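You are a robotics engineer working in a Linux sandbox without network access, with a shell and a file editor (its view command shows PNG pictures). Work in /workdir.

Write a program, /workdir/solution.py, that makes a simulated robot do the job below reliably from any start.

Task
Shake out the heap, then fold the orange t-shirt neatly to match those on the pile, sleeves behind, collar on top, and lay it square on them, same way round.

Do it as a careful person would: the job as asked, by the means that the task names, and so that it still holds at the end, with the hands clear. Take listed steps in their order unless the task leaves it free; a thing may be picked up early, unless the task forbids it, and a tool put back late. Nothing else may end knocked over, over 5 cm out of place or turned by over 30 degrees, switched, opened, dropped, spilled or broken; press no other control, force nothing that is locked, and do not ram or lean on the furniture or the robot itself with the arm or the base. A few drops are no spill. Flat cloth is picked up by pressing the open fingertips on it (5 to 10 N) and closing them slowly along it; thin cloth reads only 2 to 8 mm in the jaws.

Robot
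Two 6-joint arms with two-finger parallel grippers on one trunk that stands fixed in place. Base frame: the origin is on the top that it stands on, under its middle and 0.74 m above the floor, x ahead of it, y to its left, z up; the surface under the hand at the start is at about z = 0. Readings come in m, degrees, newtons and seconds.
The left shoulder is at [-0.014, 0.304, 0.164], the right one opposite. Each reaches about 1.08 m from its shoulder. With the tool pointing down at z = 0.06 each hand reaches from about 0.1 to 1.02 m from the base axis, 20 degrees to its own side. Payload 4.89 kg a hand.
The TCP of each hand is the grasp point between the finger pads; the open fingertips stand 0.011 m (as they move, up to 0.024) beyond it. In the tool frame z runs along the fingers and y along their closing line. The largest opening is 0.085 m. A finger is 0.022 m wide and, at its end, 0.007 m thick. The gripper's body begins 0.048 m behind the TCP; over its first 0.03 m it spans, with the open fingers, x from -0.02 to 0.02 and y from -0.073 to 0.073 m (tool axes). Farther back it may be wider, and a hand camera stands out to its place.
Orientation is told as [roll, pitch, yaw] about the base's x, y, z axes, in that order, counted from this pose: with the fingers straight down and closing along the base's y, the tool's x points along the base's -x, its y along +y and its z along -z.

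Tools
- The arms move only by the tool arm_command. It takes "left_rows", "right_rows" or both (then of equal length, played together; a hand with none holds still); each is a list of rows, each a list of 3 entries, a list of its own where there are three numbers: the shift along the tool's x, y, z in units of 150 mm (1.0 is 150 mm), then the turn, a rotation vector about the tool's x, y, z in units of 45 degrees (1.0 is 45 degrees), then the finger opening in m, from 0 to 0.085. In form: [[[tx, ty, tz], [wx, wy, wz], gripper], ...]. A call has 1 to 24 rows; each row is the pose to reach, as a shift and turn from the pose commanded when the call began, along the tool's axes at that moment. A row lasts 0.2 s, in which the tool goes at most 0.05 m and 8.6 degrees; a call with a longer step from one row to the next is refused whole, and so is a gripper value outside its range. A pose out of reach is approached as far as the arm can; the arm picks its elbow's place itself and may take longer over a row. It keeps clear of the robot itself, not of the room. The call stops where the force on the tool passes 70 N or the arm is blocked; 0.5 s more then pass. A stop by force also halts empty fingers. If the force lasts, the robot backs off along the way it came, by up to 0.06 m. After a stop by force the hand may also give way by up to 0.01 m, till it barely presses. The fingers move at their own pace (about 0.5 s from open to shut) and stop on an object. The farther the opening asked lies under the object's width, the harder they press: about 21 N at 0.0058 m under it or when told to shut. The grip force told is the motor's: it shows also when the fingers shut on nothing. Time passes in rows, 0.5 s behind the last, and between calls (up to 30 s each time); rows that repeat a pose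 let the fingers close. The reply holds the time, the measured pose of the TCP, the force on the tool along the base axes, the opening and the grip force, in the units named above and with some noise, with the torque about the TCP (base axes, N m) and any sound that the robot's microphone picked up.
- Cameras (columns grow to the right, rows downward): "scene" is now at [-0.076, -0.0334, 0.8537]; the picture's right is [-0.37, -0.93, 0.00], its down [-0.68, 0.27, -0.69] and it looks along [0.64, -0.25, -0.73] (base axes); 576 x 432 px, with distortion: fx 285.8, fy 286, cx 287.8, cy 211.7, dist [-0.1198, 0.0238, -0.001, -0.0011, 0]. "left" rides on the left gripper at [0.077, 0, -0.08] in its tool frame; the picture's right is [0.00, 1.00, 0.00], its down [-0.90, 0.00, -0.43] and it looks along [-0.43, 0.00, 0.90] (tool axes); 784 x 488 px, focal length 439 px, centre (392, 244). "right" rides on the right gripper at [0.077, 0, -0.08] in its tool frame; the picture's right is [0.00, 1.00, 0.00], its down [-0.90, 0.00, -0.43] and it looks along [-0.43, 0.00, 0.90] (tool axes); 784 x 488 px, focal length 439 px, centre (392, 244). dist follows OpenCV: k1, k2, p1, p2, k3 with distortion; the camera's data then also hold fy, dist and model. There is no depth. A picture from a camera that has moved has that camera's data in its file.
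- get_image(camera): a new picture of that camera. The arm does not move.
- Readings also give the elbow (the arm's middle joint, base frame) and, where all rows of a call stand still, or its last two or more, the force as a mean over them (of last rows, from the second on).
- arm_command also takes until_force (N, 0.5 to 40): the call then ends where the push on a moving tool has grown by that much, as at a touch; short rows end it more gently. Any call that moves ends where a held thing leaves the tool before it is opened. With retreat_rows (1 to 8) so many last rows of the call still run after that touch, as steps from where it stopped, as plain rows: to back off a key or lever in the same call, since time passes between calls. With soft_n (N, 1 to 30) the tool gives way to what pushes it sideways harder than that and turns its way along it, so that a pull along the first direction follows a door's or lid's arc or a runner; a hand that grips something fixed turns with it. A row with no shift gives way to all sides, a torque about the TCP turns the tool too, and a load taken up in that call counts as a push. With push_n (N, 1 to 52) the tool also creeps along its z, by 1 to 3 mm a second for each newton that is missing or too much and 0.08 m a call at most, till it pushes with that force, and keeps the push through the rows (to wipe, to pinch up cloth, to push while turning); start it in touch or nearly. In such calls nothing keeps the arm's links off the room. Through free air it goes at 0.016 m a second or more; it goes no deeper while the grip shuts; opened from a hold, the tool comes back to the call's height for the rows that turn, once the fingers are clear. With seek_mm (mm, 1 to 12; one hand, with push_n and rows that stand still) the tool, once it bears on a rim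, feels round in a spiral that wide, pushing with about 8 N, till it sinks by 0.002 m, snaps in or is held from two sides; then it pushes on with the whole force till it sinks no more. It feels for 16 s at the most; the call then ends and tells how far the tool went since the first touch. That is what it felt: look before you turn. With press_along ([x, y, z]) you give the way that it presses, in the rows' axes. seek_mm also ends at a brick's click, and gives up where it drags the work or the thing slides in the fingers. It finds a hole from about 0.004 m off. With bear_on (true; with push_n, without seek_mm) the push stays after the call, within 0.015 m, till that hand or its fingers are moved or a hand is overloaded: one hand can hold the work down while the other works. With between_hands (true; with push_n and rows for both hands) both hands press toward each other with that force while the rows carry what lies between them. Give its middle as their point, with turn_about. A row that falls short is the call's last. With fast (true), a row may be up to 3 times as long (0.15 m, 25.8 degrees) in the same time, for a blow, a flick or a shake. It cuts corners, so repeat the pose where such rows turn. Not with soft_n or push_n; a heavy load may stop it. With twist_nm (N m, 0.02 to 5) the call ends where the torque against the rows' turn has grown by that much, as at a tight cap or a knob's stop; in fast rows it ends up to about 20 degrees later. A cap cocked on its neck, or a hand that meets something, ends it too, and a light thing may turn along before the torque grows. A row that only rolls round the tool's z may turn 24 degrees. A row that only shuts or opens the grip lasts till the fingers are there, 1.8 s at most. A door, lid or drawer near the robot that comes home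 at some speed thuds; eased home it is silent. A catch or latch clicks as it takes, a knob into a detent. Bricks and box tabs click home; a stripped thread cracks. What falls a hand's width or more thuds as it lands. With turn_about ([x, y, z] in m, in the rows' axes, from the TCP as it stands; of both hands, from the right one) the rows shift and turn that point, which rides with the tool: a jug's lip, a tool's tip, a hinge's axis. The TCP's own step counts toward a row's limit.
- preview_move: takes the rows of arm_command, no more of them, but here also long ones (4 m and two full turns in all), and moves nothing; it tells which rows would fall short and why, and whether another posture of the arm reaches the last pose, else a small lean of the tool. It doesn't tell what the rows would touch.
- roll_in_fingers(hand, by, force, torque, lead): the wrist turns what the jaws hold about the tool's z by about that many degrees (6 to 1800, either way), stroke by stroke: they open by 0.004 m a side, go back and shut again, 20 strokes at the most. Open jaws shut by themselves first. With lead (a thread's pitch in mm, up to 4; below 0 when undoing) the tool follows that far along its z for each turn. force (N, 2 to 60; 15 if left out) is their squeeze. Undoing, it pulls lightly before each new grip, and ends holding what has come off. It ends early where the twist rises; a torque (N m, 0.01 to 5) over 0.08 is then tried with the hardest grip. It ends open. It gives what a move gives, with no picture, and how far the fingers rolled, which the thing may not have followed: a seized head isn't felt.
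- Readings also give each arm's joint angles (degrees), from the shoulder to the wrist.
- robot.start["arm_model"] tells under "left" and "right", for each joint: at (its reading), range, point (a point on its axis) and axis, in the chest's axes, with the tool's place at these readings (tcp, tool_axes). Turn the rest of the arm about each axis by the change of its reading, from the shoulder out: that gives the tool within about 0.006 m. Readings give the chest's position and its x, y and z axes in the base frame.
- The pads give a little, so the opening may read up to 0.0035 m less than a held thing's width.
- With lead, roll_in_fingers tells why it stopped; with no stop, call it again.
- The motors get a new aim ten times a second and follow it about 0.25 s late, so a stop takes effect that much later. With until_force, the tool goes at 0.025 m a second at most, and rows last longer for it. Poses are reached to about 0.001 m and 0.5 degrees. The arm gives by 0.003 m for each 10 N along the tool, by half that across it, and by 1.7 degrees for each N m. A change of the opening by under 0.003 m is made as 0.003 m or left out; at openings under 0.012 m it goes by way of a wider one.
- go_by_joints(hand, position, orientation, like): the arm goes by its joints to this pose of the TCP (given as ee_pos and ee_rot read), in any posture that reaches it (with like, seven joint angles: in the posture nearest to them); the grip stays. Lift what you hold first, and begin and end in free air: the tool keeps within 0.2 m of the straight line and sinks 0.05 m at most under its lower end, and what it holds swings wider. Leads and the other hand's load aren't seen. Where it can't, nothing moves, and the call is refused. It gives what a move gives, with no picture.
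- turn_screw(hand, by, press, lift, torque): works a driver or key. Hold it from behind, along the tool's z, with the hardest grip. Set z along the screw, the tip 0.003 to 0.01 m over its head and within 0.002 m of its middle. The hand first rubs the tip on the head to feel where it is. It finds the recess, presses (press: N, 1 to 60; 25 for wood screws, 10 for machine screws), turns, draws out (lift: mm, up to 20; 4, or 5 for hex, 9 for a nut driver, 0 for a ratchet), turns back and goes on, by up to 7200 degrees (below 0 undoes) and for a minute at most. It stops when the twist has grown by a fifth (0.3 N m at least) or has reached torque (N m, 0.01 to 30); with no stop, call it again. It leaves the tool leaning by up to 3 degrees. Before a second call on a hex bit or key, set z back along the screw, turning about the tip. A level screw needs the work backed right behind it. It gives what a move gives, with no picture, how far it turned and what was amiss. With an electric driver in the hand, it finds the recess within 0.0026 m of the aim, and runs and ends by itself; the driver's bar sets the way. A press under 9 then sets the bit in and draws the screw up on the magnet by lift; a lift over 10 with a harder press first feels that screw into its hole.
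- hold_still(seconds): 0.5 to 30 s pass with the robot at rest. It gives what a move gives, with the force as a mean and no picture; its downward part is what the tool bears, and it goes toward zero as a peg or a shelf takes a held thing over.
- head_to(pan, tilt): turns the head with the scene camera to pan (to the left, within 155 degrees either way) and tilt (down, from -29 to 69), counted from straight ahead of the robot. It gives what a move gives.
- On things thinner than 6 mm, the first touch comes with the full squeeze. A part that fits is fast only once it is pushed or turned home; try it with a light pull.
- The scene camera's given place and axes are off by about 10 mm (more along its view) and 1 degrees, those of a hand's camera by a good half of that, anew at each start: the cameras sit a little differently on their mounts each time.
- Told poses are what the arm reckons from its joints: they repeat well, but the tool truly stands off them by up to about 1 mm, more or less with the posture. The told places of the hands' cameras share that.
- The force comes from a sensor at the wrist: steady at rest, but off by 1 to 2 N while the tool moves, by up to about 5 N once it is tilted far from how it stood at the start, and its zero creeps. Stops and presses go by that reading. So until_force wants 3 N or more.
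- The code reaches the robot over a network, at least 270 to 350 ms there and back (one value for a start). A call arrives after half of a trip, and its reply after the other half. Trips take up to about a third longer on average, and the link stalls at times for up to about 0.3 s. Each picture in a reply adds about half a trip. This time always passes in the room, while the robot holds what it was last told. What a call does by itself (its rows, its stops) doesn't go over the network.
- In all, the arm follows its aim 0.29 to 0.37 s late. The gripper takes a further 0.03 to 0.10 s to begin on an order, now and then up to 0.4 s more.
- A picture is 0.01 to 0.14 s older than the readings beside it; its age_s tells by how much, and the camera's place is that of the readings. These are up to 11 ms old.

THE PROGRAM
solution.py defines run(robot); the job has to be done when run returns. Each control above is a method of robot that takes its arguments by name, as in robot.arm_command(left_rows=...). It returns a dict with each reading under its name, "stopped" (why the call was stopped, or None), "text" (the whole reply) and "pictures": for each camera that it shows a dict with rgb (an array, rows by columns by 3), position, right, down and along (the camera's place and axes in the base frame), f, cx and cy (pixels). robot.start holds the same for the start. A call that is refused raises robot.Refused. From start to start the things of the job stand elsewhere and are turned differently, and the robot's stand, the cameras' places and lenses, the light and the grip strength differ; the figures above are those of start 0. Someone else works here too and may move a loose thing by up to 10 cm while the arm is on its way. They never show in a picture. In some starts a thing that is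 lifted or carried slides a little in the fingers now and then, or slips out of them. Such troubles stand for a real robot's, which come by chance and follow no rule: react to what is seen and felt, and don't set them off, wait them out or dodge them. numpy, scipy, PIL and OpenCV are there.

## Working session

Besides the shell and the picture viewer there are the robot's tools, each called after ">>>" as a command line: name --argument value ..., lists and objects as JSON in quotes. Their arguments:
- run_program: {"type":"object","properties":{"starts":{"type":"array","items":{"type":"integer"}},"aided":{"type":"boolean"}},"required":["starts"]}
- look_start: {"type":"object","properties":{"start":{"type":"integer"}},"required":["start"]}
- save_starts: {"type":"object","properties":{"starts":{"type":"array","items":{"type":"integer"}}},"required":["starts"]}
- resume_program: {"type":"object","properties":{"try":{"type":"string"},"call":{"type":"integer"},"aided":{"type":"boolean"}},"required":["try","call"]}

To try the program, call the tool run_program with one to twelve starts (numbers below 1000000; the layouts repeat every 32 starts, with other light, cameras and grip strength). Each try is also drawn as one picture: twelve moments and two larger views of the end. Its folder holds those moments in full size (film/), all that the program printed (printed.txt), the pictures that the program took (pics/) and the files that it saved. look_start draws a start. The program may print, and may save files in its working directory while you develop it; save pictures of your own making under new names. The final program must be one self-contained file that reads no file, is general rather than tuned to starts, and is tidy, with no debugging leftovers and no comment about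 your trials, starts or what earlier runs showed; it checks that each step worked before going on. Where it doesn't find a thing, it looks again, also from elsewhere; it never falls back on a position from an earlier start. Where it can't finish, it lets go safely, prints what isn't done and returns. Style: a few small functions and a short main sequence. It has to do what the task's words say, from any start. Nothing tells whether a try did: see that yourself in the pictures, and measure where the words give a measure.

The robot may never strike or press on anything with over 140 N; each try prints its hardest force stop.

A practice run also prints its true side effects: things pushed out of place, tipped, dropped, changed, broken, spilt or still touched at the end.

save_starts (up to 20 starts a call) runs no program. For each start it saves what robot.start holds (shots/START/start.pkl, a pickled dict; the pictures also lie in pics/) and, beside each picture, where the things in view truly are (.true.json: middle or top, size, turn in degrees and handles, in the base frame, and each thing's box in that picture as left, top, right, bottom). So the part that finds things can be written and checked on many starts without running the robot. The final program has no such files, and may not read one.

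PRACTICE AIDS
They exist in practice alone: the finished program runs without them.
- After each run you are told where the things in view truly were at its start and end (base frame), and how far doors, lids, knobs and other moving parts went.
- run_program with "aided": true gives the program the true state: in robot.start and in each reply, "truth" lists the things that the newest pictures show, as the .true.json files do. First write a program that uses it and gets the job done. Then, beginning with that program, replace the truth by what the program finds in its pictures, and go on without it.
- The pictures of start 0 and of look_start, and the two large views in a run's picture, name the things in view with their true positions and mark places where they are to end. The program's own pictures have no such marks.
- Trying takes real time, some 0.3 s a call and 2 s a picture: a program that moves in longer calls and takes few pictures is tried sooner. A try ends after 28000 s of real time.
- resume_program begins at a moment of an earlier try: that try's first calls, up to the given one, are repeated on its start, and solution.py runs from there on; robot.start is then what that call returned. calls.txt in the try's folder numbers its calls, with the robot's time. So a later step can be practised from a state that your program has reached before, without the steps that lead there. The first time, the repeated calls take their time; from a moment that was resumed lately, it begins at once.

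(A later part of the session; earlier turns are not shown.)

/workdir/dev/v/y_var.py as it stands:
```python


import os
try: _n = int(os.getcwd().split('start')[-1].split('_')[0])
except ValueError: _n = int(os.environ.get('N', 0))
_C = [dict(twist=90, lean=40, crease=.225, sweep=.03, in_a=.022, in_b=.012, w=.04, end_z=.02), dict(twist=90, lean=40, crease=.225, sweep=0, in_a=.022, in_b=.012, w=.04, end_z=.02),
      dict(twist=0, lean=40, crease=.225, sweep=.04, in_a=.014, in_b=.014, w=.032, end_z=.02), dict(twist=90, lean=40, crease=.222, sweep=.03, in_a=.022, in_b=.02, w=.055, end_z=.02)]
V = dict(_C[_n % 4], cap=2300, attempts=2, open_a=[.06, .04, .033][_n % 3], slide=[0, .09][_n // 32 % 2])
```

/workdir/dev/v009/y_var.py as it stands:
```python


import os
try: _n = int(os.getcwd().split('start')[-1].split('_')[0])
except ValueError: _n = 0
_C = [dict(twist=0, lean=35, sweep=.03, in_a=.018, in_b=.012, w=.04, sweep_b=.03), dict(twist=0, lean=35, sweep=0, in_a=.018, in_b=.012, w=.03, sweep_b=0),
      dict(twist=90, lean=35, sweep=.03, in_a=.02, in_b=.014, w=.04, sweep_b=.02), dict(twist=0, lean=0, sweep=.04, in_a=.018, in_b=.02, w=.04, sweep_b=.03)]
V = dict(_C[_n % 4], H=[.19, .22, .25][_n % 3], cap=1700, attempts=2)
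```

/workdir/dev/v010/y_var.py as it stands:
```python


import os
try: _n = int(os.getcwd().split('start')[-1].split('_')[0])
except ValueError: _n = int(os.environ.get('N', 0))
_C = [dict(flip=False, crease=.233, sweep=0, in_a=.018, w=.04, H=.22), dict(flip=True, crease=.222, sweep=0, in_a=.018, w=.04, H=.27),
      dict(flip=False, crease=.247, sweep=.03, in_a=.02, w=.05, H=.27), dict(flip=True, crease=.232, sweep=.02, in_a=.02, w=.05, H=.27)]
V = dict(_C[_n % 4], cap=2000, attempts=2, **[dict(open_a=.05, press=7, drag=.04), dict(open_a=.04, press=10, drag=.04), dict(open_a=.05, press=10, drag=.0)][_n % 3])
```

```bash
cd /workdir; ls; ls runs | tail -30; wc dev/v/*.py; cat build.sh
```

```text
build.sh
dev
pics
runs
shots
solution.py
start0
009_start74
009_start75
009_start76
009_start80
009_start83
009_start85
010_start100
010_start101
010_start103
010_start104
010_start105
010_start106
010_start110
010_start111
010_start96
010_start97
010_start98
010_start99
011_start129
011_start130
011_start131
011_start132
011_start134
011_start137
011_start140
011_start147
011_start152
011_start173
011_start180
011_start187
  237  1336 11464 dev/v/a_see.py
  224  1665 12396 dev/v/b_arm.py
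  231  1288 11682 dev/v/c_cell.py
  283  1646 13029 dev/v/d_task.py
    8    64   596 dev/v/y_var.py
   96   692  5507 dev/v/z_dev.py
 1079  6691 54674 total
#!/bin/sh
cd /workdir/dev/v; cat a_see.py b_arm.py c_cell.py d_task.py y_var.py z_dev.py > /workdir/solution.py
```

```bash
cd /workdir; cat dev/v/a_see.py dev/v/b_arm.py
```

```text
"""Shakes out a t-shirt, folds it like those on the pile and lays it on them."""
import itertools

import cv2
import numpy as np
from scipy import ndimage, optimize
from scipy.spatial.transform import Rotation

HANDS, BOTH, RIGHT = ("left", "right"), [0, 1], [1]
UP, RISE = np.eye(3)[2], np.eye(6)[2]
OPEN = 0.085


class Trouble(Exception):
    """A step did not work."""


def unit(angle):
    return np.stack([np.cos(angle), np.sin(angle)], -1)


def heading(v):
    return np.arctan2(v[..., 1], v[..., 0])


def norm(v):
    return np.linalg.norm(v, axis=-1)


def wrap(angle):
    return (angle + np.pi) % (2 * np.pi) - np.pi


def place(frame, points):
    """Base coordinates of (across, along) points in frames (x, y, heading of 'along')."""
    frame, points = np.asarray(frame, float)[..., None, :], np.asarray(points, float)
    return frame[..., :2] + points[..., :1] * unit(frame[..., 2] - np.pi / 2) + points[..., 1:] * unit(frame[..., 2])


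def local(frame, points):
    return (points - frame[:2]) @ unit(frame[2] - np.array([np.pi / 2, 0])).T


# ---------------------------------------------------------------- pictures

CELL = 0.002
CORNER = np.array([-0.3, -1.0])
FINGER = np.array([(165, 315), (262, 315), (262, 410), (235, 488), (10, 488)])
GRID = np.stack(np.meshgrid(np.arange(700), np.arange(850)), -1) * CELL + CORNER


def sample(image, points):
    cells = np.clip(np.round((points - CORNER) / CELL).astype(int), 0, np.array(image.shape[::-1]) - 1)
    return image[cells[..., 1], cells[..., 0]]


def corrected(pic, fix):
    axes = np.array([pic["right"], pic["down"], pic["along"]])
    right, down, along = Rotation.from_rotvec(fix[3:]).as_matrix() @ axes
    return dict(pic, position=pic["position"] + fix[:3] @ axes, right=right, down=down, along=along)


def on_table(pic, pixels):
    rays = (pixels - [pic["cx"], pic["cy"]]) / pic["f"] @ np.array([pic["right"], pic["down"]]) + pic["along"]
    return (pic["position"] - rays * pic["position"][2] / rays[:, 2:])[:, :2]


def in_picture(pic, points):
    rays = (points - pic["position"]) @ np.array([pic["right"], pic["down"], pic["along"]]).T
    return ([pic["cx"], pic["cy"]] + pic["f"] * rays[..., :2] / np.maximum(rays[..., 2:], 0.02)).astype("f4")


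def tints(pic):
    """Per pixel: how red, how yellow and how bright it is."""
    log = np.log(cv2.GaussianBlur(pic["rgb"].astype("f4"), (0, 0), 1.0) + 4)
    return np.dstack([log[..., 0] - log[..., 1], log[..., 0] - log[..., 2], log[..., 0]])


def colour_cast(pics):
    """The camera's tint, read off its grey fingers."""
    return np.min([np.median(tints(pic)[400:470, np.r_[110:160, 625:675]], axis=(0, 1)) for pic in pics], axis=0) * [1, 1, 0]


def colours(pic):
    """Masks of a hand camera's picture: orange cloth, wood, white, and what is not screened off."""
    red, yellow, bright = (tints(pic) - pic["cast"]).transpose(2, 0, 1)
    free = np.ones(red.shape, "u1")
    for screen in (FINGER, FINGER * [-1, 1] + [783, 0], *pic.get("blind", [])):
        cv2.fillConvexPoly(free, cv2.convexHull(screen.astype("i4")), 0)
    free = free > 0
    warm = free & (yellow > 0.17) & (bright > 3.5)
    cloth = warm & (yellow > 0.55) & np.where(bright > 5.53, yellow - red > 0.42, red > 0.44 - np.exp(bright) / 1800)
    return cloth, warm & ~cloth, free & ~warm & (bright > 4.3), free


def calibrate(pics):
    """How each hand camera sits on its mount, from the table's grain in pictures taken by turns."""
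    sift, marks, pairs = cv2.SIFT_create(1500, contrastThreshold=0.005), [], []
    for pic in pics:
        wood = cv2.erode(colours(pic)[1].astype("u1"), np.ones((9, 9)))
        keys, codes = sift.detectAndCompute(cv2.GaussianBlur(pic["rgb"][..., 1], (0, 0), 1.0), wood)
        marks.append((np.array([key.pt for key in keys]), codes))
    for i, j in itertools.combinations([k for k, mark in enumerate(marks) if len(mark[0]) > 4], 2):
        near = norm(on_table(pics[i], marks[i][0])[:, None] - on_table(pics[j], marks[j][0])) < 0.04
        found = cv2.BFMatcher().knnMatch(marks[i][1], marks[j][1], 2, near.astype("u1"))
        good = [m[0] for m in found if len(m) == 2 and m[0].distance < min(0.7 * m[1].distance, 220)]
        pairs.append((i, j, marks[i][0][[m.queryIdx for m in good]], marks[j][0][[m.trainIdx for m in good]]))

    def misfit(x):
        fixed = [corrected(pic, x.reshape(2, 6)[k % 2]) for k, pic in enumerate(pics)]
        return np.concatenate([(on_table(fixed[i], a) - on_table(fixed[j], b)).ravel() for i, j, a, b in pairs] + [0.1 * x])
    x = np.zeros(12)
    for scale in (0.004, 0.001):
        x = optimize.least_squares(misfit, x, loss="cauchy", f_scale=scale).x
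    return x.reshape(2, 6)


def from_above(pics, height):
    """The masks on a level plane, each place taken from the picture that sees it best."""
    best, masks = np.zeros(GRID.shape[:2]), np.zeros((*GRID.shape[:2], 4), bool)
    for pic in pics:
        pixels = in_picture(pic, np.dstack([GRID, np.full(best.shape, height)]))
        seen = cv2.remap(np.dstack(colours(pic)).astype("f4"), pixels, None, cv2.INTER_LINEAR) > 0.5
        worth = seen @ [1, 1, 0.2, 0.2] / (1 + norm(GRID - pic["position"][:2]))
        masks[worth > best] = seen[worth > best]
        best = np.maximum(best, worth)
    cloth, wood, white, seen = masks.transpose(2, 0, 1)
    disc = cv2.getStructuringElement(cv2.MORPH_ELLIPSE, (51, 51))
    cloth = ndimage.binary_opening(cloth, iterations=2)
    white = white & ndimage.binary_fill_holes(cv2.morphologyEx(cloth.astype("u1"), cv2.MORPH_CLOSE, disc))
    return ndimage.binary_fill_holes(ndimage.binary_closing(cloth | white, iterations=2)), wood, white, seen


def parts(mask, least=0.004):
    labels, _ = ndimage.label(ndimage.binary_opening(mask, iterations=2))
    areas = np.bincount(labels.ravel()) * CELL ** 2
    return [labels == k for k in np.argsort(-areas) if k and areas[k] > least]


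def find_table(cloth, wood, seen):
    """A frame on the table's far right corner, with 'along' pointing over the far edge."""
    tops = parts(ndimage.binary_opening(ndimage.binary_closing(cloth | wood, iterations=3), iterations=6), 0.1)
    if not tops:
        raise Trouble("the table is not in view")
    rim = GRID[tops[0] & ~ndimage.binary_erosion(tops[0]) & ndimage.binary_erosion(seen, iterations=10)]

    def edge(angle):
        reach = rim @ unit(angle)
        counts, bins = np.histogram(reach, np.arange(GRID[tops[0]].mean(0) @ unit(angle) + 0.1, 1.5, 0.002))
        counts = np.convolve(counts, [1, 2, 3, 2, 1], "same")
        return counts.max(), bins[counts.argmax()] + 0.001
    angle = max(np.radians(np.arange(-25, 65, 0.5)), key=lambda a: edge(a)[0] + edge(a - np.pi / 2)[0])
    return np.array([*(edge(angle)[1] * unit(angle) + edge(angle - np.pi / 2)[1] * unit(angle - np.pi / 2)), angle])


class Shape:
    """The silhouette of a piece of cloth, with the middle of its round print if that shows."""

    def __init__(self, mask, white):
        self.points, self.area = GRID[mask], mask.sum() * CELL ** 2
        self.centre = self.points.mean(0)
        self.field = CELL * (ndimage.distance_transform_edt(mask) - ndimage.distance_transform_edt(~mask))
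        self.hull = cv2.convexHull(self.points.astype("f4"))[:, 0].astype(float)
        prints = parts(ndimage.binary_fill_holes(ndimage.binary_closing(white & mask, iterations=3)), 0.002)
        self.emblem = GRID[prints[0]].mean(0) if prints else None

    def depth(self, points):
        """How far the points lie inside the outline."""
        return ndimage.map_coordinates(self.field, np.moveaxis((points - CORNER) / CELL, -1, 0)[::-1], order=1, mode="nearest")

    def inset(self, point, depth):
        """The place nearest to the point that lies this far inside the outline."""
        inner = self.points[sample(self.field, self.points) >= min(depth, self.field.max())]
        return inner[norm(inner - point).argmin()]

    def ends(self):
        gaps = norm(self.hull[:, None] - self.hull)
        return self.hull[list(np.unravel_index(gaps.argmax(), gaps.shape))]

    def side(self):
        """The two tips that look most like a cuff and a corner of the hem, with the armpit between, and their misfit."""
        around = np.vstack([radius * unit(np.arange(24) * np.pi / 12) for radius in (0.03, 0.05)])
        blunt = np.maximum((self.depth(self.hull[:, None] + around) > 0).mean(1) - 0.27, 0)
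        gaps = -self.depth(np.linspace(self.hull[:, None], self.hull[None], 13, axis=2))
        misfit = abs(gaps - np.interp(np.linspace(0, 1, 13), [0, 0.3, 1], [0, 0.05, 0])).mean(-1) / 0.01
        misfit += abs(norm(self.hull[:, None] - self.hull) - 0.385) / 0.05 + (blunt[:, None] + blunt) / 0.15
        return self.hull[list(np.unravel_index(misfit.argmin(), misfit.shape))], misfit.min()

    def rectangle(self, near):
        """The frame and size of the rectangle that the shape fills best, headed about as given."""
        def bounds(angle):
            return np.percentile(local(np.array([0, 0, angle]), self.points[::3]), [1, 99], axis=0)
        angle = min(near + np.radians(np.arange(-45, 45)), key=lambda a: np.ptp(bounds(a), axis=0).prod())
        return np.array([*place([0, 0, angle], [bounds(angle).mean(0)])[0], angle]), np.ptp(bounds(angle), axis=0) / 0.98

    def match(self, outline, headings):
        """The frame that lays the outline best on the shape's own, and the share of it that matches."""
        spots = self.centre + np.stack(np.meshgrid(*[np.arange(-0.15, 0.151, 0.015)] * 2), -1).reshape(-1, 2)
        frames = np.vstack([np.c_[spots - place([0, 0, angle], [outline.mean(0) / [2, 1]]), np.full(len(spots), angle)] for angle in headings])
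        normals = np.gradient(outline, axis=0)[:, ::-1] * [1, -1]
        normals *= (0.018 * np.sign(normals[:, 0] @ outline[:, 0]) / norm(normals))[:, None]
        inner, outer = (sample(self.field, place(frames, outline + k * normals)) for k in (-1, 1))
        frame = frames[((inner > 0) & (outer < 0)).sum(1).argmax()]
        for scale in (0.02, 0.005):
            frame = optimize.least_squares(lambda f: self.depth(place(f, outline)), frame, loss="cauchy", f_scale=scale).x
        return np.mean(abs(self.depth(place(frame, outline))) < 0.012), frame


# ---------------------------------------------------------------- the shirt's pattern

def dense(corners, step=0.012):
    corners = np.array(corners, float)
    run = np.append(0, np.cumsum(norm(np.diff(corners, axis=0))))
    return np.stack([np.interp(np.arange(0, run[-1], step), run, c) for c in corners.T], -1)


def filled(points):
    """Places spread over the area that the points span."""
    hull = cv2.convexHull(np.array(points, "f4"))[:, 0]
    rim = dense([*hull, hull[0]], 0.09)
    return np.vstack([hull, rim, (rim[::2] + rim.mean(0)) / 2, rim.mean(0)])


FOLD, LENGTH, EMBLEM = 0.1, 0.49, np.array([0.0, 0.322])
OPEN_SIDE = dense([(0.06, 0), (0.182, 0), (0.182, 0.29), (0.222, 0.28), (0.28, 0.38), (0.16, 0.455), (0.058, 0.498)])
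FOLDED_SIDE = dense([(0.03, 0), (FOLD, 0), (FOLD, 0.478), (0.058, 0.498)])
CUFF, HEM = np.array([0.255, 0.368]), np.array([0.167, 0.016])
FOLD_GRIPS, PACKET = np.array([(0.106, 0.463), (0.107, 0.015)]), np.array([0.207, 0.24])


def mirror(points, side):
    return np.asarray(points) * [side, 1]


def whole(half, other, side=1):
    """The outline with the first half on this side."""
    return np.vstack([mirror(other, -side)[::-1], mirror(half, side)])


# ---------------------------------------------------------------- the arms' reach
# A pose is the fingertips' x, y, z, the yaw, and the wrist's lean toward x and y (degrees).
# A stance is the left and the right hand's pose, and a path is a row of stances.

SHOULDERS = np.array([[0.06, 0.42, 0.164], [0.06, -0.42, 0.164]])
REST = np.array([[0.4, 0.34, 0.42, 45, 0, 0], [0.45, -0.3, 0.42, -45, 0, 0]])
MAST = np.array([-0.05, 0.0])
DOWN = np.diag([-1.0, 1.0, -1.0])
TIP = 0.0245
RADII = np.array([0.012, 0.042, 0.033, 0.045, 0.055, 0.055, 0.055, 0.045, 0.045, 0.045, 0.06, 0.065, 0.055, 0.055, 0.07])
SHY = RADII + np.array([0.056, 0.036] + [0.006] * 9 + [0.04, 0.03, 0.015, 0.015])
LEANS = np.vstack([[0, 0], *[size * unit(np.arange(8) * np.pi / 4) for size in (14, 28, 42)]])
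PILE_TOP = 0.041
STEPS = 3


def tool_axes(poses):
    flat = np.reshape(poses, (-1, np.shape(poses)[-1]))
    lean = Rotation.from_rotvec(np.c_[-flat[:, 5], flat[:, 4], 0 * flat[:, 4]], degrees=True).as_matrix()
    yaw = Rotation.from_rotvec(flat[:, 3:4] * UP, degrees=True).as_matrix()
    return (lean @ yaw @ DOWN).reshape(*np.shape(poses)[:-1], 3, 3)


def leaned(poses, leans):
    """The poses with a lean added, given across and along the fingers' closing line."""
    ahead = unit(np.radians(poses[..., 3]))
    added = leans[..., :1] * ahead + leans[..., 1:] * ahead[..., ::-1] * [-1, 1]
    return poses + np.concatenate([0 * added, 0 * added, added], -1)


def arm_balls(hand, poses):
    """The middles of balls that cover the arm, and the room that its joints have left."""
    axes, shoulder, side = tool_axes(poses), SHOULDERS[hand], 2 * hand - 1
    tip, z = poses[..., :3], axes[..., 2]
    wrist = tip - (TIP + 0.242) * z
    radius = norm((wrist - shoulder)[..., :2])
    swing = heading(wrist - shoulder) - side * np.arcsin(np.minimum(0.134 / radius, 1))
    across = np.stack([-np.sin(swing), np.cos(swing), 0 * swing], -1)
    link = np.cross(z, across)
    knuckle = wrist - 0.1 * link / norm(link)[..., None]
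    forearm = knuckle - side * 0.134 * across
    span = norm(forearm - shoulder)[..., None]
    line, rise = (forearm - shoulder) / span, (span ** 2 + 0.425 ** 2 - 0.392 ** 2) / (2 * span)
    elbow = shoulder + rise * line + np.sqrt(np.maximum(0.425 ** 2 - rise ** 2, 0)) * np.cross(line, across)
    balls = [tip - 0.012 * z, tip - 0.09 * z, tip + axes @ [0.077, 0, -0.11], tip - 0.17 * z, wrist, knuckle]
    balls += [forearm + share * (elbow - forearm) for share in np.linspace(0, 1, 5)]
    balls += [elbow + share * (shoulder - elbow) + side * 0.137 * across for share in np.linspace(0, 1, 4)]
    roll = np.radians(poses[..., 3]) - swing
    roll += wrap(heading(-np.einsum("...i,...ij", link, axes)) - roll)
    limits = [0.81 - span[..., 0], span[..., 0] - 0.2, radius - 0.19, 0.1 * (3.03 - abs(roll)), 0.002 * (55 - norm(poses[..., 4:]))]
    own = norm(np.stack(balls[:5], -2) - balls[-1][..., None, :]) - [0.11, 0.16, 0.105, 0.17, 0.22]
    return np.stack(balls, -2), np.concatenate([np.stack(limits, -1), own], -1)


def arms_gaps(left, right):
    pairs = ((left, right), (right, left))
    return np.concatenate([(norm(a[..., :7, None, :] - b[..., None, :, :]) - SHY - SHY[:7, None]).min(-1) for a, b in pairs], -1)


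def shortfall(gaps):
    return 100 * np.maximum(0.008 - gaps.min(-1), 0)


def crossing(paths):
    return 10 * np.maximum(paths[..., 1, 1] - paths[..., 0, 1], 0).mean(-1)


def weak_pinch(leans):
    return (norm(leans) / 32) ** 4


class Room:
    """What is known of the table, the wall with its bins at the table's end, and the pile."""

    def __init__(self):
        self.table = self.pile = self.pile_size = None
        self.random = np.random.default_rng(0)

    def off_pile(self, points):
        excess = abs(local(self.pile, points)) - self.pile_size / 2
        return norm(np.maximum(excess, 0)) + np.minimum(excess.max(-1), 0)

    def pile_box(self):
        corners = place(self.pile, np.array([(1, 1), (1, -1), (-1, -1), (-1, 1)]) * (self.pile_size / 2 + 0.015))
        return np.vstack([np.c_[corners, np.full(4, height)] for height in (0, PILE_TOP)])

    def ground(self, points):
        return PILE_TOP * (self.off_pile(points) < 0.01)

    def free(self, points):
        """How much bare table there is around the points."""
        gaps = [-local(self.table, points).max(-1), self.off_pile(points) - 0.015, norm(points - MAST) - 0.07, points[..., 0] + 0.03]
        return np.min(gaps + [norm(points - shoulder[:2]) - 0.1 for shoulder in SHOULDERS], axis=0)

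    def clearance(self, hand, poses):
        """The arm's balls, and the room that they and its joints have left."""
        balls, slack = arm_balls(hand, poses)
        flat, height = balls[..., :2], balls[..., 2]
        gaps = np.minimum(norm(flat - MAST) - 0.06, norm(flat - SHOULDERS[1 - hand, :2]) - 0.17)
        gaps[..., 1:] = np.minimum(gaps, height)[..., 1:]
        if self.table is not None:
            wall = (self.table[:2] - flat) @ unit(self.table[2] - np.pi / 2) + 0.01
            bins = np.stack([wall - 0.11, abs(height - 0.46) - 0.1], -1)
            gaps = np.min([gaps, wall, norm(np.maximum(bins, 0)) + np.minimum(bins.max(-1), 0)], axis=0)
        if self.pile is not None:
            pile = np.hypot(np.maximum(self.off_pile(flat[..., :3, :]), 0), np.maximum(height[..., :3] - PILE_TOP + 0.02, 0))
            gaps[..., :3] = np.minimum(gaps[..., :3], pile)
        return balls, np.concatenate([gaps - RADII, slack], -1)

    def gaps(self, stances):
        (left, left_gaps), (right, right_gaps) = (self.clearance(hand, stances[..., hand, :]) for hand in BOTH)
        return np.concatenate([left_gaps, right_gaps, arms_gaps(left, right)], -1)

    def ease(self, wished, give, tied):
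        """Bends a path as little as it takes to keep the arms clear; gives it, its cost and its narrowest gap."""
        count, nudges = len(wished), np.tile([1e-4] * 3 + [0.02] * 3, 2)
        units = np.eye(12).reshape(12, 1, 2, 6) * give
        basis = leaned(wished + (units[:, :, :1] if tied else units) * [1, 1, 1, 0, 0, 0], units[..., 4:]) - wished
        basis = basis.reshape(12, count, 12)
        finer = np.maximum(1 - abs(np.arange(2 * count - 1)[:, None] / 2 - np.arange(count)), 0)

        def bent(x):
            return wished.reshape(count, 12) + np.einsum("nk,knd->nd", x.reshape(count, 12), basis)

        def cost(x):
            tried = finer @ bent(x) + np.eye(13, 12, -1)[:, None] * nudges
            strain = (np.minimum(self.gaps(tried.reshape(13, -1, 2, 6)) - 0.012, 0) ** 2).sum(-1) / 0.01 ** 2
            slope = np.einsum("nd,knd->nk", finer.T @ (strain[1:] - strain[0]).T / nudges, basis)
            steps = np.diff(x.reshape(count, 12), axis=0, prepend=0, append=0)
            return strain[0].sum() + 0.05 * x @ x + 0.5 * (steps ** 2).sum(), (slope - np.diff(steps, axis=0)).ravel() + 0.1 * x
        best = optimize.minimize(cost, np.zeros(give.size), jac=True, bounds=[(-4, 4)] * give.size, options={"maxfun": 70, "ftol": 1e-3})
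        path = bent(best.x).reshape(count, 2, 6)
        return path, best.fun, self.gaps(divided(path, 0.03, 8)).min()

    def rough(self, hand, poses):
        """For rows of key poses, a pinch first: the cost of each row at its best leans, and the arm's balls."""
        balls, gaps = self.clearance(hand, poses)
        costs = shortfall(gaps)
        for key in range(poses.shape[1]):
            tight, leans = np.nonzero(costs[:, key])[0], LEANS if key else LEANS[abs(LEANS[:, 1]) < 1]
            if len(tight):
                tried, gaps = self.clearance(hand, leaned(poses[tight, key, None], leans))
                cost = shortfall(gaps) + weak_pinch(leans) * (0.1 if key else 1)
                balls[tight, key], costs[tight, key] = tried[np.arange(len(tight)), cost.argmin(1)], cost.min(1)
        return costs.sum(1), balls

    def rate(self, tracks):
        """Rough costs and key stances for each way that the hands can share these tracks of one or two grips."""
        grips, arms = tracks.shape[2], {}
        for hand, grip, flip in itertools.product(BOTH[2 - grips:], range(grips), (0, 180)):
            poses = tracks[:, :, grip].copy()
            roll = poses[..., 3] + flip - np.degrees(heading(poses[..., :2] - SHOULDERS[hand, :2])) + 20 * (2 * hand - 1)
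            poses[..., 3] += flip - 360 * np.round(roll.mean(1) / 360)[:, None]
            arms[hand, grip, flip] = poses, *self.rough(hand, poses)
        if grips == 1:
            ways = [(cost, np.stack([0 * poses + REST[0], poses], 2)) for poses, cost, _ in arms.values()]
        else:
            pairs = [(arms[0, g, a], arms[1, 1 - g, b]) for g, a, b in itertools.product((0, 1), (0, 180), (0, 180))]
            ways = [(a[1] + b[1] + 0.5 * shortfall(arms_gaps(a[2], b[2])).sum(1), np.stack([a[0], b[0]], 2)) for a, b in pairs]
        costs, stances = map(np.array, zip(*ways))
        return costs + crossing(stances) + (np.ptp(tracks[:, :, 0, 3], axis=1) / 90) ** 3, stances

    def plan(self, tracks, extra=0):
        """The easiest of these tracks: its number, and its path from over the pinch on, with STEPS stances to each key."""
        costs, ways = self.rate(tracks)
        extra, options = extra + 0 * costs, []
        for way in zip(*np.unravel_index(np.argsort(costs + extra, axis=None)[:8], costs.shape)):
            keys = np.vstack([ways[way][:1] + 0.13 * RISE, ways[way]])
            wished = np.vstack([*(np.linspace(a, b, STEPS, endpoint=False) for a, b in zip(keys, keys[1:])), keys[-1:]])
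            give = freedom(wished, 0.12)
            give[STEPS] *= [0, 0, 0, 0, 1, 0]
            path, cost, gap = self.ease(wished, give, tracks.shape[2] == 2)
            cost = cost / 10 - 200 * min(gap, 0) + crossing(path) + weak_pinch(path[STEPS, :, 4:]).sum()
            options.append((cost + extra[way], gap, way[1], path))
            if cost < 0.8:
                break
        _, gap, number, path = min(options, key=lambda option: option[0])
        if gap < -0.012:
            raise Trouble("the arms cannot make that move")
        return number, path

    def choose(self, footprint, tracks):
        """Frames on the table where this footprint has room and the tracks that go with it are easy, and their costs."""
        footprint = filled(footprint)
        frames = np.c_[place(self.table, self.random.uniform(-0.8, 0, (30000, 2))), self.random.uniform(-np.pi, np.pi, 30000)]
        for count in (300, 120, 80):
            cramped = 100 * np.maximum(0.025 - self.free(place(frames, footprint)).min(1), 0)
            kept = np.argsort(cramped + self.random.uniform(0, 1.5, len(frames)) * (count > 200))[:count]
            now, *later = (self.rate(track)[0].min(0) for track in tracks(frames[kept]))
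            costs = cramped[kept] + sum(later)
            order = np.argsort(costs + now)[:6]
            best = frames[kept][order]
            frames = np.vstack([best, *(best + self.random.normal(0, [0.02, 0.02, 0.1], (count // 5, 6, 3)))])
        return best, costs[order]


def freedom(path, share):
    """How far each number of a path may readily give: the place by a share of its height, and the lean."""
    return np.minimum(path[..., 2:3], 0.4) * [share, share, share / 2, 0, 0, 0] + [0, 0, 0, 0, 20, 20]


def track(frames, spots, twist=90):
    """Poses from frames (track, key) and spots (key, grip: across, along, height, lean across, lean along)."""
    spots = np.array(spots, float)
    frames = np.broadcast_to(frames, (len(frames), len(spots), 3))
    yaw = np.degrees(np.unwrap(frames[..., 2:], axis=1)) + twist
    columns = [place(frames, spots[..., :2]), spots[..., 2:3], yaw[..., None], place(frames * [0, 0, 1], spots[..., 3:])]
    return np.concatenate([np.broadcast_to(c, (len(frames), *spots.shape[:2], c.shape[-1])) for c in columns], -1)


def between(a, b, share=0.5):
    return a + share * np.concatenate([(b - a)[..., :2], wrap(b - a)[..., 2:]], -1)


def divided(stances, shift, turn):
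    """The path through these stances in steps of at most this shift and turn."""
    legs = [stances[:1]]
    for a, b in zip(stances, stances[1:]):
        lean = norm((b - a)[:, 4:])
        count = max((lean + abs(b - a)[:, 3]).max() / turn, (norm((b - a)[:, :3]) + TIP * np.radians(lean)).max() / shift)
        legs.append(np.linspace(a, b, int(count) + 2)[1:])
    return np.vstack(legs)
```

```bash
cd /workdir; cat dev/v/c_cell.py
```

```text
# ---------------------------------------------------------------- the robot at work

class Moved(Trouble):
    """The shirt is not where it was seen, or the fingers found nothing there."""


class Cell:
    def __init__(self, robot):
        self.robot, self.state, self.room = robot, robot.start, Room()
        self.grip = np.full(2, OPEN)
        self.cast = self.fix = self.shirt = self.dropped_at = None

    def reading(self, hand, name):
        return np.array(self.state[f"{HANDS[hand]}_{name}"])

    def axes(self, hand):
        return Rotation.from_euler("xyz", self.reading(hand, "ee_rot"), degrees=True).as_matrix() @ DOWN

    def pose(self, hand):
        axes, joints = self.axes(hand), self.reading(hand, "joint angles")
        turn = np.cross(UP, -axes[:, 2])
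        turn *= np.arccos(np.clip(-axes[2, 2], -1, 1)) / max(norm(turn), 1e-9)
        yaw = np.radians(joints[0] - joints[6]) * (2 * hand - 1)
        yaw += wrap(heading((Rotation.from_rotvec(-turn).as_matrix() @ axes @ DOWN)[:, 0]) - yaw)
        return np.array([*(self.reading(hand, "ee_pos") + TIP * axes[:, 2]), *np.degrees([yaw, turn[1], -turn[0]])])

    def stance(self):
        return np.array([self.pose(hand) for hand in BOTH])

    def holds(self, hand):
        return self.grip[hand] == 0 and self.reading(hand, "gripper_width") > 0.0012

    def send(self, path, hands=BOTH, **options):
        """One call along this path, with the fingers at their present setting."""
        for hand in hands:
            poses, axes = np.array(path)[:, hand], self.axes(hand)
            goals = tool_axes(poses)
            shifts = (poses[:, :3] - TIP * goals[:, :, 2] - self.reading(hand, "ee_pos")) @ axes / 0.15
            turns = Rotation.from_matrix(axes.T @ goals).as_rotvec(degrees=True) / 45
            options[HANDS[hand] + "_rows"] = [[s.tolist(), t.tolist(), float(self.grip[hand])] for s, t in zip(shifts, turns)]
        try:
            self.state = self.robot.arm_command(**options)
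        except self.robot.Refused as refusal:
            raise Trouble(f"a move was refused: {refusal}")
        if "passed its limit" in (self.state["stopped"] or ""):
            raise Trouble("a hand met something")

    def fingers(self, hands, opening, **options):
        self.grip[hands] = opening
        self.send([self.stance()], hands, **options)

    def follow(self, path):
        """Goes along the path, takes it up again where a call ends early, and tells whether it arrived."""
        setbacks = 0
        while len(path) and setbacks < 3:
            path = divided([self.stance(), *path], 0.047, 8)[1:]
            self.send(path[:24])
            off = norm((path[:24] - self.stance()) * [1, 1, 1, 0.002, 0.002, 0.002]).max(1)
            setbacks += off[-1] > 0.015
            path = path[len(off) if off[-1] <= 0.015 else min(off.argmin() + 1, len(off) - 1):]
        return len(path) == 0

    def eased(self, stances, share, tied=False):
        wished = divided([self.stance(), *stances], 0.07, 30)
        give = freedom(wished, share)
        give[0] = 0
        return self.room.ease(wished, give, tied)

    def travel(self, goal):
        """Takes the empty hands to this stance: together or, where they would meet, one after the other."""
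        now, options = self.stance(), []
        ways = [[goal], [[goal[0], now[1]], goal], [[now[0], goal[1]], goal], [[REST[0], now[1]], [REST[0], goal[1]], goal], [REST, goal]]
        for way in ways:
            options.append(self.eased(np.array(way), 0.3))
            if options[-1][2] > min(0, self.room.gaps(np.array([now, goal])).min() - 0.005):
                break
        self.grip[:] = OPEN
        return self.follow(max(options, key=lambda option: option[2])[0][1:])

    # ------------------------------------------------------------ looking

    def picture(self, hand):
        pic = self.robot.get_image(camera=HANDS[hand])["pictures"][HANDS[hand]]
        return pic if self.fix is None else corrected(dict(pic, cast=self.cast[hand]), self.fix[hand])

    def watch_from(self, *poses):
        self.travel(np.array(poses, float))
        return [self.picture(hand) for hand in BOTH]

    def overview(self, shift=0.0):
        return self.watch_from([0.42 - shift, -0.02 + shift, 0.47, 90, 0, 10], [0.42 - shift, -0.26 + shift, 0.47, -90, 0, -10])

    def survey(self):
        """Calibrates the hand cameras and finds the table and the pile."""
        pics = [self.robot.start["pictures"][name] for name in HANDS]
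        pics += self.watch_from([0.38, 0.06, 0.33, 0, 0, 0], [0.42, -0.24, 0.33, 0, 0, 0])
        pics += self.watch_from([0.38, 0.06, 0.38, -80, 0, 0], [0.42, -0.24, 0.38, -135, 0, 0])
        pics += self.overview()
        self.cast = [colour_cast(pics[hand::2]) for hand in BOTH]
        pics = [dict(pic, cast=self.cast[k % 2]) for k, pic in enumerate(pics)]
        self.fix = calibrate(pics)
        pics = [corrected(pic, self.fix[k % 2]) for k, pic in enumerate(pics)]
        cloth, wood, _, seen = from_above(pics[-2:], 0.0)
        self.room.table = find_table(cloth, wood, seen)
        for shift in (0.08, 0.16, 0.0):
            cloth, _, white, _ = from_above(pics, PILE_TOP)
            shapes = [Shape(mask, white) for mask in parts(cloth, 0.015)]
            for shape in sorted(shapes, key=lambda s: (s.area > 0.1, -s.centre[1]))[:2]:
                if self.measure_pile(shape.centre):
                    return
            pics = self.overview(shift)
        raise Trouble("the pile is not in view")

    def view_of(self, point):
        """A hand camera's picture from straight above this point."""
        hand = int(point[1] < -0.1)
        views = np.array([REST] * 19)
        views[:, hand] = [[*(point + 0.035 * unit(a)), 0.36, np.degrees(a), *(22 * unit(a))] for a in np.radians(np.arange(-135, 136, 15))]
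        self.travel(views[(shortfall(self.room.gaps(views)) + abs(views[:, hand, 3] - self.pose(hand)[3]) / 1000).argmin()])
        return self.picture(hand)

    def without_pile(self, pic):
        return dict(pic, blind=[in_picture(pic, self.room.pile_box())])

    def look_down(self, point, height):
        """The cloth at this point, seen from close by."""
        pic = self.view_of(point)
        cloth, _, white, _ = from_above([pic if height > PILE_TOP / 2 else self.without_pile(pic)], height)
        masks = parts(cloth & (norm(GRID - point) < 0.3))
        return Shape(min(masks, key=lambda mask: norm(GRID[mask] - point).mean()), white) if masks else None

    def measure_pile(self, near):
        shape = self.look_down(near, PILE_TOP - 0.01)
        if shape is None or shape.emblem is None:
            return False
        frame, size = shape.rectangle(heading(shape.emblem - shape.centre))
        if abs(size - PACKET).max() > 0.035 or shape.area < 0.85 * size.prod():
            return False
        self.room.pile, self.room.pile_size = frame, size
        return True

    def look(self):
        """The shirt as it lies now, with further views where its outline is hidden."""
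        pics = self.overview()
        if from_above(pics, PILE_TOP)[1][self.room.off_pile(GRID) < -0.015].mean() > 0.08:
            self.measure_pile(self.room.pile[:2])
        for more in (True, True, False):
            cloth, wood, white, _ = from_above([self.without_pile(pic) for pic in pics], 0.006)
            masks = parts(cloth & (local(self.room.table, GRID).max(-1) < 0.04), 0.008)
            rim = ndimage.binary_dilation(masks[0], iterations=5) if masks else True
            hidden = parts(rim & ~cloth & ~wood & (self.room.free(GRID) > 0), 0.0002)
            if not (hidden and more):
                break
            pics.append(self.view_of(GRID[hidden[0]].mean(0)))
        self.shirt = Shape(masks[0], white) if masks else self.look_down(self.room.pile[:2], PILE_TOP)
        if self.shirt is None:
            raise Trouble("the shirt is not in view")
        return self.shirt

    # ------------------------------------------------------------ handling cloth

    def aim(self, path, hands):
        """Hovers over the path's pinch and shifts it by as much as the cloth's edge is seen to be off from there."""
        if not self.travel(path[0]):
            raise Trouble("the hands did not get over the shirt")
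        shifts = np.stack(np.meshgrid(*[np.arange(-0.04, 0.041, 0.004)] * 2), -1).reshape(-1, 2)
        for hand in hands:
            pose = path[STEPS, hand]
            cloth, _, _, seen = from_above([self.without_pile(self.picture(hand))], pose[2] + 0.003)
            near = seen & (norm(GRID - pose[:2]) < 0.05)
            if near.sum() > 400:
                wrong = ((sample(self.shirt.field, GRID[near] - shifts[:, None]) > 0) != cloth[near]).mean(1)
                best = (wrong + 2 * norm(shifts)).argmin()
                if wrong[best] > 0.2 or norm(shifts[best]) > 0.03:
                    raise Moved("the shirt has been moved")
                path[1:STEPS + 2, hand, :2] += shifts[best]

    def pinch(self, path, hands=BOTH, opening=0.04, thickness=0.0012):
        """Presses the open fingertips on the cloth and closes them along it, anew where they took too few layers."""
        self.aim(path, hands)
        down, missing = path[1:STEPS + 1].copy(), hands
        down[-1, :, 2] += 0.011 * np.sin(np.radians(norm(down[-1, :, 4:])))
        self.grip[hands] = opening
        self.follow(down)
        for again in range(3):
            self.fingers(missing, 0, push_n=10)
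            missing = [hand for hand in hands if self.reading(hand, "gripper_width") < thickness]
            if not missing or again == 2:
                break
            self.fingers(missing, 0.06)
            down = np.array([self.stance()] * 2)
            for hand in missing:
                down[:, hand, :2] = self.shirt.inset(down[0, hand, :2], self.shirt.depth(down[:1, hand, :2])[0] + 0.005)
                down[:, hand, 2] += [0.02, 0.003]
            self.follow(down)
        if not all(map(self.holds, hands)):
            self.release(hands)
            raise Moved("the fingers found no cloth")

    def release(self, hands=BOTH, sweep=(0, 0)):
        """Opens the fingers, brushes the cloth's edge flat with them if asked, and draws them back."""
        self.dropped_at = self.stance()[hands, :2]
        self.fingers(hands, 0.03)
        away = np.array([self.stance()] * 3)
        away[:, hands, :2] += sweep
        away[1:, hands, :3] -= 0.03 * tool_axes(away[0, hands])[..., 2]
        away[2, hands, 2] += 0.1
        self.follow(self.eased(away, 0.15)[0][1:])

    def shake(self, hands, depth):
        """Jerks the hands down and up again, as far as the arms have room."""
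        dips = self.stance() - np.linspace(0, depth, 5)[:, None, None] * RISE
        low = dips[np.cumprod(self.room.gaps(dips[1:]).min(-1) > -0.005).sum()]
        self.send([low, dips[0], low, dips[0], dips[0]], hands, fast=True)

    def stretch(self, path, limit):
        """Draws the hands apart till the cloth is taut; gives the path with the hands that far apart."""
        now = self.stance()
        if limit > norm(now[0, :2] - now[1, :2]) + 0.01:
            self.send(divided(self.eased(apart(now[None], limit), 0.05, True)[0], 0.047, 8)[1:25], until_force=3)
        now = self.stance()
        return self.eased(apart(path, norm(now[0, :2] - now[1, :2]) - (0.02 if self.state["stopped"] else 0)), 0.12, True)[0][1:]


def apart(path, span):
    """The path with the hands at this distance from each other."""
    line = path[:, 0, :2] - path[:, 1, :2]
    step = (span / norm(line)[:, None] - 1) * line / 2
    return path + np.stack([step, -step], 1) @ np.eye(2, 6)
```

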